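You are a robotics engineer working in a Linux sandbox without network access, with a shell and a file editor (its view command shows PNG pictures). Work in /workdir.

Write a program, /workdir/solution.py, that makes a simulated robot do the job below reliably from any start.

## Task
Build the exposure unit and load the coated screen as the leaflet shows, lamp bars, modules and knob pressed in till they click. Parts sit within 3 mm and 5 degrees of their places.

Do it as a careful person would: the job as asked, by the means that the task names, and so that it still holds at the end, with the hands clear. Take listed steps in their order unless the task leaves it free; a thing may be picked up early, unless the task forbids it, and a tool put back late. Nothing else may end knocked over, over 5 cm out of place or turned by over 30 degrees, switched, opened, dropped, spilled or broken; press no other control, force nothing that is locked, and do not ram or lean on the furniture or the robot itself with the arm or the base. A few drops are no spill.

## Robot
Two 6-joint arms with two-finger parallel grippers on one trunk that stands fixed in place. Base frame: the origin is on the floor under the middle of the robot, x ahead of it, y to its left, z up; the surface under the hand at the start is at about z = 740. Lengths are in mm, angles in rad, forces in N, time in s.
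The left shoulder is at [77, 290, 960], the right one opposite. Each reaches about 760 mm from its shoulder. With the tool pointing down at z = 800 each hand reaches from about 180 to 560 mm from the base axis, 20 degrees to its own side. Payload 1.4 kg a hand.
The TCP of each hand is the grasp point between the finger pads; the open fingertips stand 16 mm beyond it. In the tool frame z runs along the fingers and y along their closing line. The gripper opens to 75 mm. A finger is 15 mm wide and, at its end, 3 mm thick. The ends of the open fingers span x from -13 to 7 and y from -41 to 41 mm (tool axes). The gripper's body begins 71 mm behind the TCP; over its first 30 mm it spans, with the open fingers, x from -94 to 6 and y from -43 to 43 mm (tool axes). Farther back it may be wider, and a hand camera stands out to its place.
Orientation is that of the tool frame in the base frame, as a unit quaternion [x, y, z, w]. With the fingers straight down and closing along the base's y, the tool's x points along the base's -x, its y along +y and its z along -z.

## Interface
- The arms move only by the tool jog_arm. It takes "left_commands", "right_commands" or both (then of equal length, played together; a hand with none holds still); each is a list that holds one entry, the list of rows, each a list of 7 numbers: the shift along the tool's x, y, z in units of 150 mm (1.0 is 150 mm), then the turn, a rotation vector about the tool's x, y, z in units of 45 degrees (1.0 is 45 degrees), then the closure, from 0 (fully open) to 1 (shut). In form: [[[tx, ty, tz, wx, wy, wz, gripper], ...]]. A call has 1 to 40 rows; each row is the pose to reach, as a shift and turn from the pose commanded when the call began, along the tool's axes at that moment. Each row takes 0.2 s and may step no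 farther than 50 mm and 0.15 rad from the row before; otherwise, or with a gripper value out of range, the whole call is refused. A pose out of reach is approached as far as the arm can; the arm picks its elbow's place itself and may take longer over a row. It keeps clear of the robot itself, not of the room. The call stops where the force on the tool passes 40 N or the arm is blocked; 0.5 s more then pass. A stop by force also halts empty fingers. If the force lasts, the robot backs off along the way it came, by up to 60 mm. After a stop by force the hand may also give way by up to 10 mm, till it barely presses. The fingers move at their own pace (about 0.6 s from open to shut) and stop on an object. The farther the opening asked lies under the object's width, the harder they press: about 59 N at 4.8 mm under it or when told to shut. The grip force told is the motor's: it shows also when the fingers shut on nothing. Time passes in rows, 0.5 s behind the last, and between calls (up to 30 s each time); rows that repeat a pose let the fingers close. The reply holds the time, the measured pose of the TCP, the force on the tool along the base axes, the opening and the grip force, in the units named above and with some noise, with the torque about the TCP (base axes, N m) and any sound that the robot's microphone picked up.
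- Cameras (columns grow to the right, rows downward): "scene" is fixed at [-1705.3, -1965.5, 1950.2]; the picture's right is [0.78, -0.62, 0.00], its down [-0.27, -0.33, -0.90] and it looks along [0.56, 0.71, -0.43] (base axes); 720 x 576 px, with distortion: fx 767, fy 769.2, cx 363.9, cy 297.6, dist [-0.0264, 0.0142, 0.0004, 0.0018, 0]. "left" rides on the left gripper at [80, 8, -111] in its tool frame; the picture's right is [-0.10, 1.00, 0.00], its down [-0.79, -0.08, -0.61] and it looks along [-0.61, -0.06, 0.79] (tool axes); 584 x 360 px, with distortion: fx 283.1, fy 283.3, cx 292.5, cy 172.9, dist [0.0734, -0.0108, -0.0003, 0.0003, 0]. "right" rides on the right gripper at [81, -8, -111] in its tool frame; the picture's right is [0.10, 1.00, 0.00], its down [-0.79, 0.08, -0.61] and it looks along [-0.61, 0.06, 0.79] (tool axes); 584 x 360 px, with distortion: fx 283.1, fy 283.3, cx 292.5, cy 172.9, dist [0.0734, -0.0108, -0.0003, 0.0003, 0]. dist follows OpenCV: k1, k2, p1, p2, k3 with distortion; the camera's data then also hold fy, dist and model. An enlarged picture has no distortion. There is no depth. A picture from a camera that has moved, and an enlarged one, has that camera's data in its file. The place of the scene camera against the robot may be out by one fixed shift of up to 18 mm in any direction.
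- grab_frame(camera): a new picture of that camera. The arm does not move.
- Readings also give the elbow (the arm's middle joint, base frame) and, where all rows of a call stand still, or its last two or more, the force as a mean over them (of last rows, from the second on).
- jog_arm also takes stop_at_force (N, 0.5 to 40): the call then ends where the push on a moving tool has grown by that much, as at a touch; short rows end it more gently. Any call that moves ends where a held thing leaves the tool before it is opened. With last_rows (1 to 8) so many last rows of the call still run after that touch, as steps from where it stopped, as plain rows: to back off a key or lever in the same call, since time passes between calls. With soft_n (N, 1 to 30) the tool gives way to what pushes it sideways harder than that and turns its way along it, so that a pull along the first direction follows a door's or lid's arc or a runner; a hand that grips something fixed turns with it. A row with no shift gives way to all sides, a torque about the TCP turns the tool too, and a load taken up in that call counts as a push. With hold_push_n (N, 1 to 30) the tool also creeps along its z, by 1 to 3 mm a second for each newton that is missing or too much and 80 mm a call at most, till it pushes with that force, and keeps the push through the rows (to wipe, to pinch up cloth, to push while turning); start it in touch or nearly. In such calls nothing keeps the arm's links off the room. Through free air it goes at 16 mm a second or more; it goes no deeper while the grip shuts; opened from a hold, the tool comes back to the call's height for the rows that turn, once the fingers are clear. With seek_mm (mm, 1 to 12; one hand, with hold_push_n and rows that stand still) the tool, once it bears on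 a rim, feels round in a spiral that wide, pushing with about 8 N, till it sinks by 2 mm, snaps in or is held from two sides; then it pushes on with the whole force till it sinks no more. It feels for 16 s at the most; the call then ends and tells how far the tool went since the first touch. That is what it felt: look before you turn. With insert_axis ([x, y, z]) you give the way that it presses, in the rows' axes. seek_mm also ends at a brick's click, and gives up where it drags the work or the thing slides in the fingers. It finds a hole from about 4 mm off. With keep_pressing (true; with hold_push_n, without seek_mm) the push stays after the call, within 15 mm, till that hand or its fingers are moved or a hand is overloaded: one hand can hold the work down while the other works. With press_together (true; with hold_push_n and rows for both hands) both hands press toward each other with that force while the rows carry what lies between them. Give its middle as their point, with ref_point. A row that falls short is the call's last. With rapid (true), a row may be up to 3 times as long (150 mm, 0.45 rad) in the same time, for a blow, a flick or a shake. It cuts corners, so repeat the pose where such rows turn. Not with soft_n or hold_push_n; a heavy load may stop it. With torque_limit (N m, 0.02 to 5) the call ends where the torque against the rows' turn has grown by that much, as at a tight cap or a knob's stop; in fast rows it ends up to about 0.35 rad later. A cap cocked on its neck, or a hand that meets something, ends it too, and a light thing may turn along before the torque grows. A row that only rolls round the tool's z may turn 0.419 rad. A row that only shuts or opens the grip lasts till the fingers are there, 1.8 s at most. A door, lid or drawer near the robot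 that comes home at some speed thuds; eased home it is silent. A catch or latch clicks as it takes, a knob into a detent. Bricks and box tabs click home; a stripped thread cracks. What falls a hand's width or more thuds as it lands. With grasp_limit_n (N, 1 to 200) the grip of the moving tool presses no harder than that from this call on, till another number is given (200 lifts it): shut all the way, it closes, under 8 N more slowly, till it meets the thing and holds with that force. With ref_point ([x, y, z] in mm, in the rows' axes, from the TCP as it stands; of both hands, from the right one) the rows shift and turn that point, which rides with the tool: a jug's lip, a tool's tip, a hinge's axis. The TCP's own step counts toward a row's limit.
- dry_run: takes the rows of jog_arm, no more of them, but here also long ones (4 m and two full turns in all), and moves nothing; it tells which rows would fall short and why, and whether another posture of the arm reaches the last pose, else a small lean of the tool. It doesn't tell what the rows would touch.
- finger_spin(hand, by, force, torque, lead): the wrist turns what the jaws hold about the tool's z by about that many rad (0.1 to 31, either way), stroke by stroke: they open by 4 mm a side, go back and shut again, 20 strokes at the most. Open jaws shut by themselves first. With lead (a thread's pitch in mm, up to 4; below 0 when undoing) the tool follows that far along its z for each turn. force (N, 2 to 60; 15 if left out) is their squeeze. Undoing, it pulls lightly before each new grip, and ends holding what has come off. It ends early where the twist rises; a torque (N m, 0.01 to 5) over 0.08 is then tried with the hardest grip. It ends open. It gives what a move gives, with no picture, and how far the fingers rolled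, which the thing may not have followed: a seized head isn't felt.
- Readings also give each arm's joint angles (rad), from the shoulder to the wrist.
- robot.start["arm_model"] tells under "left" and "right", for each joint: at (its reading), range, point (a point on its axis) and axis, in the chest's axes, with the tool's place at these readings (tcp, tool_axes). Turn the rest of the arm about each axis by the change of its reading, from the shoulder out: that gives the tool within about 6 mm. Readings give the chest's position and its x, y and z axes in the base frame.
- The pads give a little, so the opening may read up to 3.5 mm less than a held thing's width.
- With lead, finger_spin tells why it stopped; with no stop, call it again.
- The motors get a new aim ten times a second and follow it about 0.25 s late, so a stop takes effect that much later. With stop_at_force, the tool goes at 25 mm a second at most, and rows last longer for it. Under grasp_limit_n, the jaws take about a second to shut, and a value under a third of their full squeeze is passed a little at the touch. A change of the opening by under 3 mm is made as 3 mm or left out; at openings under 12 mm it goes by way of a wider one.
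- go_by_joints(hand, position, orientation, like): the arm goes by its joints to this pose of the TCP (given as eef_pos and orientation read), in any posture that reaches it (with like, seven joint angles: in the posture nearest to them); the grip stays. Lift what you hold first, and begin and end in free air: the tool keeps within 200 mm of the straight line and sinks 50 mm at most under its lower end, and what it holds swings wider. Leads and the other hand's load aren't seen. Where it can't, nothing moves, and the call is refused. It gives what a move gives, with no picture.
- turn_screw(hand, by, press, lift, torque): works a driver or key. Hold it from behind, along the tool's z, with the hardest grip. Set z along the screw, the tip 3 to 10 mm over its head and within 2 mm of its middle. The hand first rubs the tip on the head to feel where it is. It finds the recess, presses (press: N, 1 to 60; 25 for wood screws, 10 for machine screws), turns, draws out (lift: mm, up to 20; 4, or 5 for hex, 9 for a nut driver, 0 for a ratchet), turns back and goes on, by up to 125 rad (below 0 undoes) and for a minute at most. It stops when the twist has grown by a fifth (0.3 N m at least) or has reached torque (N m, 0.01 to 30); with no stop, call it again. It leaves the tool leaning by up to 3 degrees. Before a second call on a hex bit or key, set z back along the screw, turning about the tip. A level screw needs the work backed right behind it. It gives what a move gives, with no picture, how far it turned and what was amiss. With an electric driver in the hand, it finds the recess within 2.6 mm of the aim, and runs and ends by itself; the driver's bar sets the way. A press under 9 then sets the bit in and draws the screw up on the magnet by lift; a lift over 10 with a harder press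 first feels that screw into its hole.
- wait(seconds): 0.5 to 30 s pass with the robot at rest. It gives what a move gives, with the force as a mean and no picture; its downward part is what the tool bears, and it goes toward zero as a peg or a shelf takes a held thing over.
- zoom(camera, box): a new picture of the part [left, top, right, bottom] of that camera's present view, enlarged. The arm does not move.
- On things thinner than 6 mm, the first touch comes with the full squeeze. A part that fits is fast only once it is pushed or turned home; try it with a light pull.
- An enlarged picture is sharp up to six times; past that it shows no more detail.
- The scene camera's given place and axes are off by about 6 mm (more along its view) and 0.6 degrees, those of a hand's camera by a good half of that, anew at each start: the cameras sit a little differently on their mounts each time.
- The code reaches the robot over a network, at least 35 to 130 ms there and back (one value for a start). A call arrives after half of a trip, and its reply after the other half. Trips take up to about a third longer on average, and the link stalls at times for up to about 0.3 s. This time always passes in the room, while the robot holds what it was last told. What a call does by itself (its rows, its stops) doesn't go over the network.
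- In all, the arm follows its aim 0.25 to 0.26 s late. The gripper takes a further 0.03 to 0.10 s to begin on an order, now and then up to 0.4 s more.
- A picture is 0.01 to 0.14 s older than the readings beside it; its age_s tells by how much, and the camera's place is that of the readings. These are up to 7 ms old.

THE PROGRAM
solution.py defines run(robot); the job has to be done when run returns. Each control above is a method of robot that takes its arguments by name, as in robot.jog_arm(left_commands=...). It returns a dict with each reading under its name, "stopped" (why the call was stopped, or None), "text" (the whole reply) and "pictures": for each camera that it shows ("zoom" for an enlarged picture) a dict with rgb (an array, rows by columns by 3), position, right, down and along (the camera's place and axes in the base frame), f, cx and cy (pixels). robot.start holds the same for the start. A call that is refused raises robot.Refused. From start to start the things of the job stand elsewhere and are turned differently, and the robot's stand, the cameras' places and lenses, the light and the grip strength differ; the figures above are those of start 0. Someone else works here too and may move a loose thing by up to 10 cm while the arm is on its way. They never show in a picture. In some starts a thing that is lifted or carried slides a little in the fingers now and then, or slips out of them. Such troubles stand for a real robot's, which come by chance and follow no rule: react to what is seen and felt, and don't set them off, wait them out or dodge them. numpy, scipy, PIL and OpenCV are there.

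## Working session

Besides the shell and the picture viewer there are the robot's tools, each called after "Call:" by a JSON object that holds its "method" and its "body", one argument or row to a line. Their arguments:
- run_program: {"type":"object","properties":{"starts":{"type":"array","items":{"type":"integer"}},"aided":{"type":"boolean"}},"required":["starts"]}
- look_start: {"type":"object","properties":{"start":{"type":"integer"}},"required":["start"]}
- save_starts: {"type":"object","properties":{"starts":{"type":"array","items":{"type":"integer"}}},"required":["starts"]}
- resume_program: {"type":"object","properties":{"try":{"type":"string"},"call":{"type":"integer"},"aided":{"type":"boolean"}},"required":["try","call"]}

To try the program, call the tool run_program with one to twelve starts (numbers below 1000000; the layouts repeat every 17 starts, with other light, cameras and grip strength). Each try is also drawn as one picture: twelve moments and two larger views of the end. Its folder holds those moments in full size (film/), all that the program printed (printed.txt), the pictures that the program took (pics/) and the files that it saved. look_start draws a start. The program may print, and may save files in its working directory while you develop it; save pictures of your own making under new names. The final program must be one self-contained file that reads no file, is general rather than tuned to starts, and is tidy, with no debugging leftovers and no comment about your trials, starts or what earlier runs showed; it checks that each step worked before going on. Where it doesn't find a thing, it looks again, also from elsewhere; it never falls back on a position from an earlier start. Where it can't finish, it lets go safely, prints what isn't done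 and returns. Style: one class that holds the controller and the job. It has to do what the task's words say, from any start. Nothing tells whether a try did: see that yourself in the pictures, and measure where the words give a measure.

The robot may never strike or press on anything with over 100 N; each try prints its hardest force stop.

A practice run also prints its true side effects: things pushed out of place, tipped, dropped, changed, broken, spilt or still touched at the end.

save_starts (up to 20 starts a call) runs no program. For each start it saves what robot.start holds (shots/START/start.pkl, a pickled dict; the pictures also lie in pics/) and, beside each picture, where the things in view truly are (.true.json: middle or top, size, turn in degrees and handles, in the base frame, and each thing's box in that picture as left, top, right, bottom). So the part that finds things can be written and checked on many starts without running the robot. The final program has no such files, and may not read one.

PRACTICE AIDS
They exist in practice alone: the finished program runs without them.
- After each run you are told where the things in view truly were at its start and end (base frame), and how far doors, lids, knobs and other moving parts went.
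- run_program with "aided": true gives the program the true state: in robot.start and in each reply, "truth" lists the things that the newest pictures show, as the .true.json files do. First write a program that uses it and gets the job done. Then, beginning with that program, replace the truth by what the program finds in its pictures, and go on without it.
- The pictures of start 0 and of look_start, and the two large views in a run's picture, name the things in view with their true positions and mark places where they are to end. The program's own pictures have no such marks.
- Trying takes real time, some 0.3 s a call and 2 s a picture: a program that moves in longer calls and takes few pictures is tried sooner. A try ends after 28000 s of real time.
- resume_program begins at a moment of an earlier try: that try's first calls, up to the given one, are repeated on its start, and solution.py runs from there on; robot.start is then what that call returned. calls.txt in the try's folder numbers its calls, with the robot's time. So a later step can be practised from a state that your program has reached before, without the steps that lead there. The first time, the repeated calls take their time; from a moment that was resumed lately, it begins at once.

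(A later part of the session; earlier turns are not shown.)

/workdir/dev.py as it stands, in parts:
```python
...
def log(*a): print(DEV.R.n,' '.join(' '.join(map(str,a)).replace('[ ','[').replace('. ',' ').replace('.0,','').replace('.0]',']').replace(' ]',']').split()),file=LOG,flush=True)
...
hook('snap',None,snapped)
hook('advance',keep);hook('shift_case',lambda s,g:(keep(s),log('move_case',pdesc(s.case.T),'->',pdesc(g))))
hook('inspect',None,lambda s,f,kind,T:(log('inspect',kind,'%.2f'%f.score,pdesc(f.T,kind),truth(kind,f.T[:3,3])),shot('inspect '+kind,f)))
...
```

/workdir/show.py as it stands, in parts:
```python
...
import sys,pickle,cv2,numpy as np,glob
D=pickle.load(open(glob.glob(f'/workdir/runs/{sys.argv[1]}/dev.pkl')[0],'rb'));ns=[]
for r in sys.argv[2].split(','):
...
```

View /workdir/m.png

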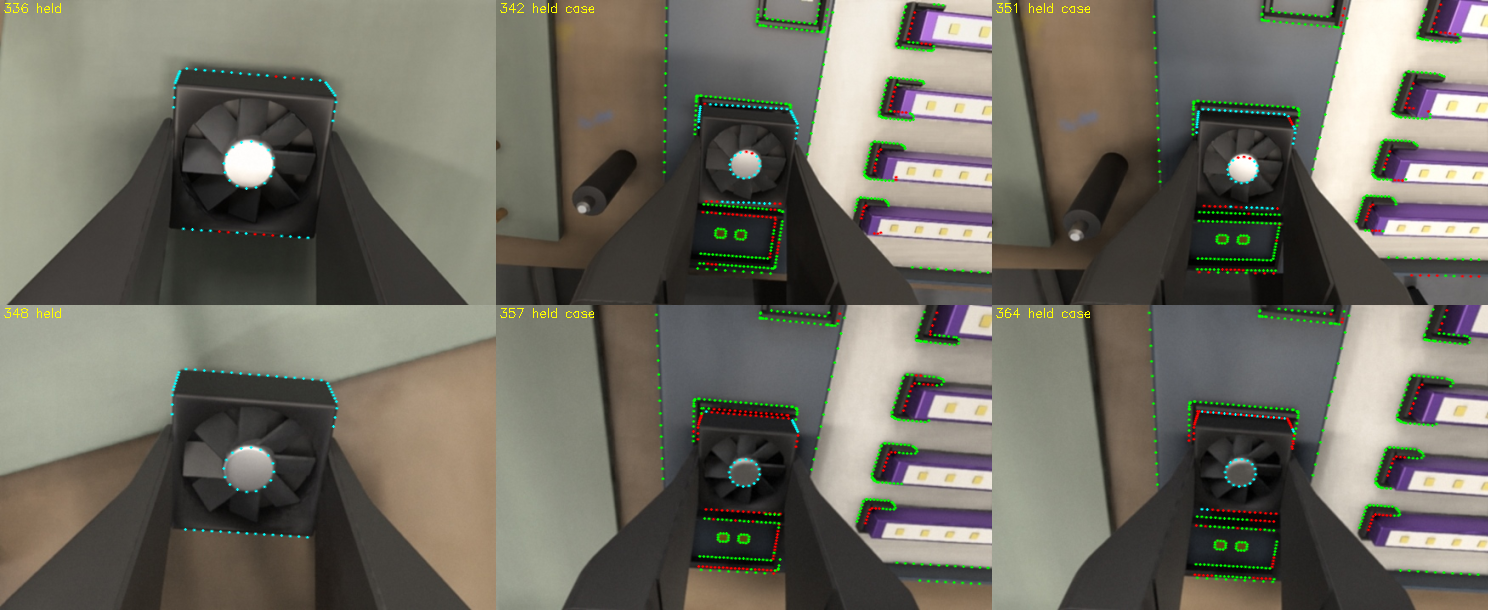

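```bash
cd /workdir && cat > sm.py <<'P'
"""sm.py RUN_glob [all]: one line a plan; without 'all' only odd ones"""
import sys,glob,re
for d in sorted(glob.glob(f'/workdir/runs/{sys.argv[1]}'),key=lambda d:int(d.split('start')[1])):
    L=open(d+'/log.txt').read().split('\n');rows=[];cur=None
    for l in L:
        w=l.split()
        if len(w)<2:continue
        if w[1] in('plan','move_case'):cur=dict(h=re.sub(r' ask0| m16| m8|\[|\]','',l.replace('plan ','').replace('tilt','t')),see=0,peck=0,F=0,x=[],snap='');rows.append(cur)
        if not cur:cur=dict(h='0 survey',see=0,peck=0,F=0,x=[],snap='');rows.append(cur)
        if w[1]=='see':cur['see']+=1
        if w[1]=='lined':cur['peck']+=1
        if w[1]=='bear':cur['F']=max(cur['F'],-int(w[2]))
        if 'heard: snap' in l:cur['snap']+='*'
        elif w[1].startswith('>>'):cur['x'].append(w[0]+' '+' '.join(w[2:])[2:70])
        if w[1]=='SETBACK':cur['x'].append(w[0]+' SB '+' '.join(w[4:])[:44])
        if w[1]=='stack':cur['x'].append(l)
        if w[0]=='Traceback' or 'Error' in w[0]:cur['x'].append(l)
    print('==',d.split('/')[-1],L[-2],'plans',len(rows)-1,'snaps',sum(len(r['snap']) for r in rows))
    for r in rows:
        if len(sys.argv)>2 or r['x'] or r['peck']>2:print(' ',r['h'],'| s%d p%d F%d%s'%(r['see'],r['peck'],r['F'],r['snap']),'; '.join(r['x']))
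P
python3 sm.py 023_start11 all; grep -h "^437" runs/023_start15/log.txt | head -1| cut -c1-400; grep -c zoom runs/023*/log.txt; sed -n '/^def scan/,$p' src/c_vision.py | sed -n '28,200p'; sed -n '/^FINGER_LINE/,/^def open_fingers/p' src/b_shapes.py
```

```text
== 023_start11 997 end; cpu 170 plans 26 snaps 8
  0 survey | s0 p0 F0 
  170 move_case 565.3 100.8 740 y-88.1 T0.0 -> 388.5 100.8 740 y-88.1 T0.0 | s0 p0 F0 
  170 bar 4.3 r@339 -60 766 t13 ask2 -> r@473 -161 768 t7 STAGE | s0 p0 F0 
  232 bar 3.6 r@386 -164 771 t14 -> r@332 139 774 t14 | s7 p0 F18* 
  268 bar 4.3 r@518 -158 771 t22 -> r@368 140 774 t22 | s6 p0 F13* 
  298 bar 5.8 r@474 -167 771 t29 -> r@404 141 773 t30 | s7 p0 F18* 
  331 bar 6.7 r@429 -161 769 t7 -> r@390 -138 768 t7 STAGE | s0 p0 F0 
  354 bar 7.3 r@391 -139 769 t7 -> r@378 -161 768 t7 STAGE | s0 p0 F0 
  376 bar 3.3 l@380 -159 771 t22 -> l@440 144 774 t22 | s0 p0 F0 381 SB the bar is no longer where it was
  402 bar 7.9 r@358 -212 769 t7 -> r@378 -161 768 t7 STAGE | s0 p0 F0 
  425 bar 3.3 l@380 -159 771 t22 -> l@440 144 774 t22 | s4 p0 F13* 
  454 fan 1.4 r@495 -286 776 t0 -> r@406 5 793 t0 | s5 p0 F18* 
  486 driver 2.6 r@325 -324 775 t14 -> r@459 8 793 t14 | s6 p0 F18* 
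  518 knob 1.1 r@386 -337 772 t8 -> r@334 -22 787 t7 | s6 p0 F22* 
  551 switch 1.5 r@466 -335 776 t7 -> r@332 19 793 t7 | s5 p0 F22* 
  581 post 0.8 l@452 317 790 t7 -> l@310 225 794 t7 | s3 p0 F0 
  604 post 0.8 l@335 415 790 t7 -> l@452 234 794 t7 | s13 p0 F0 
  651 post 0.8 l@338 371 790 t7 -> l@320 53 794 t7 | s7 p0 F0 
  684 post 0.8 l@392 265 781 t7 -> l@462 64 794 t7 | s6 p0 F0 
  712 move_case 387.8 104.6 740 y-86.6 T0.0 -> 565.3 100.8 740 y-88.1 T0.0 | s0 p0 F0 
  747 pane 6.1 l@543 452 768 t14 -> l@557 227 827 t14 | s16 p0 F0 
  800 screen 2.6 l@326 526 775 t7 -> l@510 139 837 t7 | s7 p0 F0 
  827 pad 8.4 r@599 -146 807 t22 -> r@363 -4 796 t22 STAGE | s0 p0 F0 
  851 pad 2.7 l@363 -7 797 t22 -> l@562 139 869 t22 | s10 p0 F0 
  893 weight 6.4 r@572 -336 770 t2 ask2 -> r@411 -3 760 t22 STAGE | s0 p0 F0 899 SB the weight is no longer where it was
  910 weight 6.9 r@573 -333 770 t9 ask1 -> r@362 45 760 t30 STAGE | s0 p0 F0 
  935 weight 2.2 l@364 49 761 t22 -> l@570 138 854 t22 | s15 p0 F0 
437 SETBACK in travel the left arm was stopped: out of reach
runs/023_start11/log.txt:0
runs/023_start15/log.txt:0
runs/023_start3/log.txt:0
runs/023_start4/log.txt:0
            _, score, _, (j, i) = cv2.minMaxLoc(cv2.GaussianBlur(total, (3, 3), .5) / (100 * len(way)))
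            if score > best[0]:
                best = score, shift(cell * np.array([i - tile / 2, j - tile / 2, 0])) @ T
        results.append(best)
    return sorted((result for result in results if result[0] > .4), key=lambda result: -result[0])


# ---------------------------------------------------------------- height maps

MAP_CORNER, MAP_SIZE, MAP_CELL = np.array([100, -800]), (420, 900), 2.0


def map_index(points):
    index = np.clip((points[..., :2] - MAP_CORNER) / MAP_CELL + .5, 0, np.subtract(MAP_SIZE, 1)).astype(int)
    return index[..., 0], index[..., 1]


def height_map(placed):
    """The top surface of the table with these (model, pose) on it."""
    heights = np.full(MAP_SIZE, TABLE, np.float32)
    for model, T in placed:
        for body in model.bodies:
            area = tuple(slice(index.min(), index.max() + 1) for index in map_index(apply(T, body.corners)))
            planes = body.planes @ inv(T)
            slope = np.where(np.abs(planes[:, 2]) < 1e-4, 1e-4, planes[:, 2])
            level = -((MAP_CORNER + MAP_CELL * np.moveaxis(np.mgrid[area], 0, -1)) @ planes[:, :2].T + planes[:, 3]) / slope
            top, bottom = level[..., slope > 0].min(-1), level[..., slope < 0].max(-1)
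            heights[area] = np.maximum(heights[area], np.where(top >= bottom, top, 0))
    return heights


def widened(heights, radius):
    return cv2.dilate(heights, cv2.getStructuringElement(cv2.MORPH_ELLIPSE, (1 + 2 * round(radius / MAP_CELL),) * 2))


def headroom(heights, points):
    """How far the nearest of these rows of points is above the surface."""
    return (points[..., 2] - heights[map_index(points)]).min(-1)


def lattice(xs, ys, zs):
    return np.stack(np.meshgrid(xs, ys, zs), axis=-1).reshape(-1, 3).astype(float)


def hand_points():
    """Points on the shut fingers, and on the gripper's body, wrist and camera."""
    lines = [([-6, .1, 15], [6, .1, 15.5], 4), ([-6, 2.5, 14], [7, 2.5, 14], 4), ([-6, .1, 15], [-50, .1, -43], 10),
             ([8, .1, 14], [9, .1, -45], 8), ([8, 2, 14], [8, 7, -13], 5), ([8, 7, -13], [9, 24, -55], 7),
             ([-6, 2.5, 14], [-16, 7, -13], 5), ([-16, 7, -13], [-37, 24, -55], 7), ([-70, 24, -65], [5, 24, -65], 6)]
    finger = np.vstack([np.linspace(*entry) for entry in lines])
    bulk = [lattice(np.linspace(-94, 6, 6), np.linspace(-45, 45, 5), [-71]), lattice([-94], [-45, 0, 45], [-100]),
            lattice([66, 96], [-22, 0, 22], [-98, -125]), lattice([-129, -85, -44, 0, 41], [-32, 32], [-138, -195])]
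    return np.vstack([finger, finger * [1, -1, 1]]), np.vstack(bulk)


FINGERS, BULK = hand_points()


def fingers_at(T, opening):
    """Points on the fingers for tool poses and their openings."""
    spread = np.asarray(opening)[..., None, None] / 2 * np.sign(FINGERS[:, 1:2])
    return apply(T, FINGERS) + spread * T[..., None, :3, 1]


# ---------------------------------------------------------------- grasps

PADS = 9 * Z
STRAIGHT = [(np.eye(3), 16, 0), (np.eye(3), 8, 1.5)]
# How the hand may stand against a grasp: its turn, how much wider than the part it opens, and the cost.
# A small part turns square as the fingers shut on it, and one let go on an edge drops onto its face.
ASKEW = [(rx(a) @ rz(b), 18, 2 + (abs(a) + abs(b)) / 8) for a in (-16, 0, 16) for b in (-18, 0, 18) if a or b]
TIPPED = [*[(ry(a), 8, abs(a) / 8) for a in (-24, -12, 12, 24)], *[(rx(a), 6, 4) for a in (-33, 33)]]
STANCE = np.dtype([('arm', int), ('spot', int), ('family', int), ('tool', float, (4, 4)), ('grasp', float, (4, 4)),
                   ('width', float), ('margin', float), ('cost', float)])


def grasps(kind):
    """Tool poses in a part's frame; those that differ only by the part's symmetry share a family."""
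    part, rows = PARTS[kind], []
    for axis, width, point in part.grips:
        turns = {'x': [rz(90)], 'y': [rz(0)], 'z': [rx(90)], 'any': rz(np.arange(0, 180, 15))}[axis]
        flaw = .04 * norm(point - SHAPES[kind].centre)
        rows += [(pose(R @ rz(flip) @ DOWN @ ry(lean), point) @ shift(-PADS - back * Z), width, flaw + back / 3)
                 for R in turns for flip in (0, 180)[:1 + any(point[:2])] for lean in np.arange(-180, 180, 7.5)
                 for back in (0, 2.5)[:1 + int(kind == 'post')]]
    T, width, flaw = map(np.array, zip(*rows))
    twins = pose(rz(np.arange(0, 360, part.period or 7.5)))
    family = np.tile(np.arange(len(rows)), len(twins))
    return Record(T=np.concatenate(twins[:, None] @ T), family=family, width=width[family],
                  flaw=(flaw - flaw.min())[family])


def least(values, index, size):
    """The least value under each index."""
    result = np.full(size, np.inf)
    np.minimum.at(result, index, values)
    return result


def way_in(T):
    """The direction nearest to straight down in which open fingers slide past what is between them."""
    return unit(T[2, 1] * T[:3, 1] - Z)
FINGER_LINE = np.array([[-32, 0, -22], [-6.3, 0, 14.9], [6, 0, 15.5], [7.7, 2.1, 14], [8, 6.8, -13.4], [8.8, 17, -40]])
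FINGER_HALVES = (np.array([*FINGER_LINE[1:5], [8, 0, -13.4], [-26, 0, -13.4]]),
                 np.array([[8, 0, -13.4], [8, 6.8, -13.4], [-26, 0, -13.4], [-62, 0, -55], [9, 24, -52],
                           [10, 0, -71], [10, 27, -71], [-90, 0, -71]]))


def open_fingers():
```

```bash
cd /workdir && awk '($1>=604&&$1<=651)||($1>=747&&$1<=800)||($1>=815&&$1<=827)||($1>=865&&$1<=900)||$1>=975' runs/023_start11/log.txt | grep -v "correct\|state\|insert\|picked" | cut -c1-110 | sed 's/true //'; sed -n 437,438p runs/023_start15/calls.txt | cut -c1-300
```

```text
604 refit post 0.94 n79 [0.2 0.1 -0.3 -0 0.1 0.1] CHECK [310 230 783] y138 T0
604 plan post 0.8 l@[335 415 790] tilt7 ask0 m16 -> l@[452 234 794] tilt7 ask0 m8
608 refit post 0.99 n82 [-0.9 2.2 -0.3 0.2 0.4 0.2]
612 grasp 0.89 n34 [1.4 -0.2 0.2 -0.2 -0.3 -0]
618 see 0.98/0.94 [-0.5 -1.6 37.3 -0 -0.1 -0.1] [452 237 822] y-112 T1
620 see 0.97/0.91 [0.3 -0.9 27.8 -0.2 -0.1 -0.3] [452 238 812] y-112 T1
622 see 0.98/0.91 [1.6 0.2 27.5 0.1 -0.1 -0.1] [453 239 812] y-112 T1
624 see 0.96/0.91 [0.6 -0.3 27.1 -0.2 0 -0] [452 239 812] y-112 T1
626 see 0.94/0.91 [0.1 0.3 22 -0.2 -0.1 0.3] [452 239 807] y-111 T1
627 bear 0 [-0.2 0.5 23.4 -0.2 -0.1 0.3] [452 239 807] y-111 T1 F -0.5
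630 see 0.97/0.90 [0.8 0.7 27.3 -0 -0.4 0] [453 239 811] y-112 T1
632 see 0.97/0.93 [-0.4 -0.3 26.9 -0 -0.1 0.1] [451 238 810] y-111 T1
634 see 0.97/0.92 [-1.4 0 23.4 -0.1 -0.1 0.1] [451 239 808] y-111 T1
635 bear 0 [-2.1 -0.9 23.5 -0 0 0] [451 239 808] y-111 T1 F 0.1
638 see 0.95/0.93 [0 -0.4 26.8 -0.1 -0.1 -0.1] [452 238 812] y-112 T1
640 see 0.94/0.89 [1.6 -1.7 27.3 -0 -0.3 -0.1] [453 237 812] y-112 T1
642 see 0.93/0.91 [-0.5 -0.7 24.4 0.3 0.5 0] [452 238 809] y-112 T1
644 see 0.94/0.92 [-0.3 -0.7 26.1 0.1 0.2 0.1] [452 238 811] y-112 T1
646 see 0.92/0.91 [0 -0.5 16.7 0 -0 0.2] [452 238 802] y-111 T1
651 refit post 0.96 n73 [-0.1 -0 -2.6 -0.3 0.3 0.1] CHECK [452 239 783] y-111 T0
651 plan post 0.8 l@[338 371 790] tilt7 ask0 m16 -> l@[320 53 794] tilt7 ask0 m8
747 case [567.1 101.8 740] y-86.4 T0.0 [567 105 759] y-86 T0
747 plan pane 6.1 l@[543 452 768] tilt14 ask0 m16 -> l@[557 227 827] tilt14 ask0 m8
751 refit pane 0.92 n178 [-1.1 3.5 0.4 0.4 0.2 0.1]
755 grasp 0.89 n137 [-0.4 0 0.1 -0.5 0 0]
761 see 0.94/0.92 [-3.4 2.9 18 0.7 0.6 0.2] [562 147 831] y-86 T1
763 see 0.91/0.88 [2.1 -0.6 14.8 0.1 -0.3 0] [567 144 828] y-86 T0
765 see 0.93/0.88 [0 -1.1 11.1 0 -0.1 0.1] [565 144 824] y-86 T0
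767 see 0.93/0.89 [-0.6 -0 10.9 0 0.1 -0.2] [564 144 824] y-87 T0
769 see 0.96/0.90 [1.4 0.3 9.5 0.1 -0.1 0.2] [566 145 823] y-86 T0
771 see 0.97/0.90 [-1.8 0.1 7.1 0.1 0.3 -0.2] [563 145 820] y-87 T0
773 see 0.94/0.88 [0.2 -0.8 13.5 0.1 -0.2 0.3] [565 144 826] y-86 T0
776 see 0.94/0.92 [1.6 0.3 5.3 -0 -0.2 -0.1] [566 145 818] y-86 T0
777 bear 3 [-0.9 0.7 6.7 -0 -0 -0.2] [565 145 818] y-86 T0 F -1.1
780 grasp 0.96 n140 [-1.5 -1.4 2.9 0.1 -0.4 0.1]
780 see 0.96/0.87 [2.1 1.2 8 0.3 -0.8 0.5] [566 146 822] y-86 T0
782 see 0.95/0.91 [-1.6 -1.9 9 0.2 0.4 0] [563 143 823] y-86 T1
784 see 0.96/0.86 [-1.3 -0.9 11 -0 0.3 -0.3] [563 144 825] y-87 T1
786 see 0.96/0.88 [-1.9 -0.3 10.5 -0.2 0.3 -0.3] [562 144 824] y-86 T1
788 see 0.96/0.89 [0.8 0.8 12.7 0.2 -0.1 0.2] [565 145 827] y-86 T1
790 see 0.98/0.84 [1.3 -0.1 14.3 0.2 -0.3 0.2] [566 145 828] y-86 T0
792 see 0.97/0.90 [-0.8 -1.6 8.8 -0.1 0.1 -0.2] [563 144 823] y-87 T1
795 see 0.96/0.90 [0.6 0.4 1.5 -0.2 -0.1 0] [565 145 815] y-86 T1
800 refit pane 0.96 n173 [0.6 -0.7 -0.6 -0.1 -0.6 0] CHECK [565 144 813] y-86 T0
800 plan screen 2.6 l@[326 526 775] tilt7 ask0 m16 -> l@[510 139 837] tilt7 ask0 m8
816 see 1.00/0.85 [-0.4 2.7 11.4 0.4 0.4 0.4] [564 148 831] y94 T1
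818 see 0.99/0.85 [-0.7 0.5 13.2 -0.2 0.1 0] [564 144 832] y94 T0
820 see 1.00/0.91 [0.1 -1.5 3 -0.2 0.1 0.2] [564 145 822] y94 T0
821 see 1.00/0.92 [0.1 -1.5 3 -0.2 0.1 0.1] [564 145 822] y94 T0
824 see 1.00/0.94 [0.5 -0.1 -0.1 -0.2 -0.3 -0.1] [565 145 819] y94 T0
827 refit screen 1.00 n161 [-0.5 1.1 -0.3 0.3 -0.3 0.3] CHECK [564 145 819] y94 T0
827 plan pad 8.4 r@[599 -146 807] tilt22 ask0 m16 -> r@[363 -4 796] tilt22 ask0 m16 STAGE
866 see 0.82/0.84 [0 -0.5 32.7 -0.2 -0.2 0.2] [565 143 874] y-86 T1
868 see 0.96/0.84 [0.2 -0.9 21.4 -0.2 0 0.1] [565 143 863] y-86 T1
870 see 0.94/0.85 [-1.3 1.6 22.1 0.2 0.1 0.1] [564 145 863] y-86 T1
872 see 0.96/0.83 [1 -0.5 22 -0.2 -0.3 0] [566 144 863] y-86 T1
874 see 0.97/0.85 [0.3 0 21.1 -0.1 -0.1 -0.1] [565 144 862] y-86 T1
876 see 0.87/0.92 [0.2 1.3 9.6 -0.1 -0.2 0] [565 145 851] y-86 T1
877 see 0.87/0.91 [0.2 1.3 9.6 -0.1 -0.1 0] [565 145 851] y-86 T1
880 see 0.99/0.99 [0.8 1.7 1.3 -0.1 -0.1 0.2] [566 145 843] y-86 T0
885 see 0.90/0.99 [0.7 -1.8 1.3 -0.2 -0.2 0.2] [566 142 843] y-86 T0
890 see 0.91/0.98 [0.6 -0.8 1.2 -0.3 -0.1 0.1] [566 143 843] y-86 T0
893 refit pad 0.98 n86 [0.4 -0.3 2.6 -0.9 -0.2 -0.1] CHECK [565 143 843] y-86 T0
893 plan weight 6.4 r@[572 -336 770] tilt2 ask2 m16 -> r@[411 -3 760] tilt22 ask0 m16 STAGE
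899 refit weight 0.57 n87 [1.3 0.7 1.2 -0 -0 1]
899 SETBACK in pick the weight is no longer where it was
978 refit unit 0.84 n45 [-6.4 -0.5 -1.8 -0 0 0.5]
978 see 0.91/0.84 [1 -1.4 1.3 -0.9 -0.8 0.3] [567 138 845] y147 T1
983 refit unit 1.00 n45 [-6.6 -0.5 -1.6 0.1 0 0.4]
983 see 0.89/1.00 [-1.5 -2.1 1.4 -0.9 -0.9 0.1] [564 138 845] y146 T1
988 refit unit 1.00 n21 [-5.1 -0.3 -0.8 -0.1 0 0.8]
988 see 0.78/1.00 [-2.9 0.8 0.7 -0.6 -0.4 -0.1] [563 139 845] y146 T1
993 refit unit 1.00 n44 [-5.3 -0.3 -1.2 -0 0 0.6]
993 see 0.83/1.00 [-1.4 -0.3 1 -0.6 -0.4 -0.1] [565 138 845] y146 T1
996 refit unit 1.00 n42 [-6.1 -0.3 -0.4 -0 0 0.5]
996 refit weight 0.86 n74 [-1.3 -1.4 0.4 0.1 -0 0.7] CHECK [565 138 845] y146 T0
997 end; cpu 170
437 734.3 s jog_arm
438 736.2 s jog_arm
```

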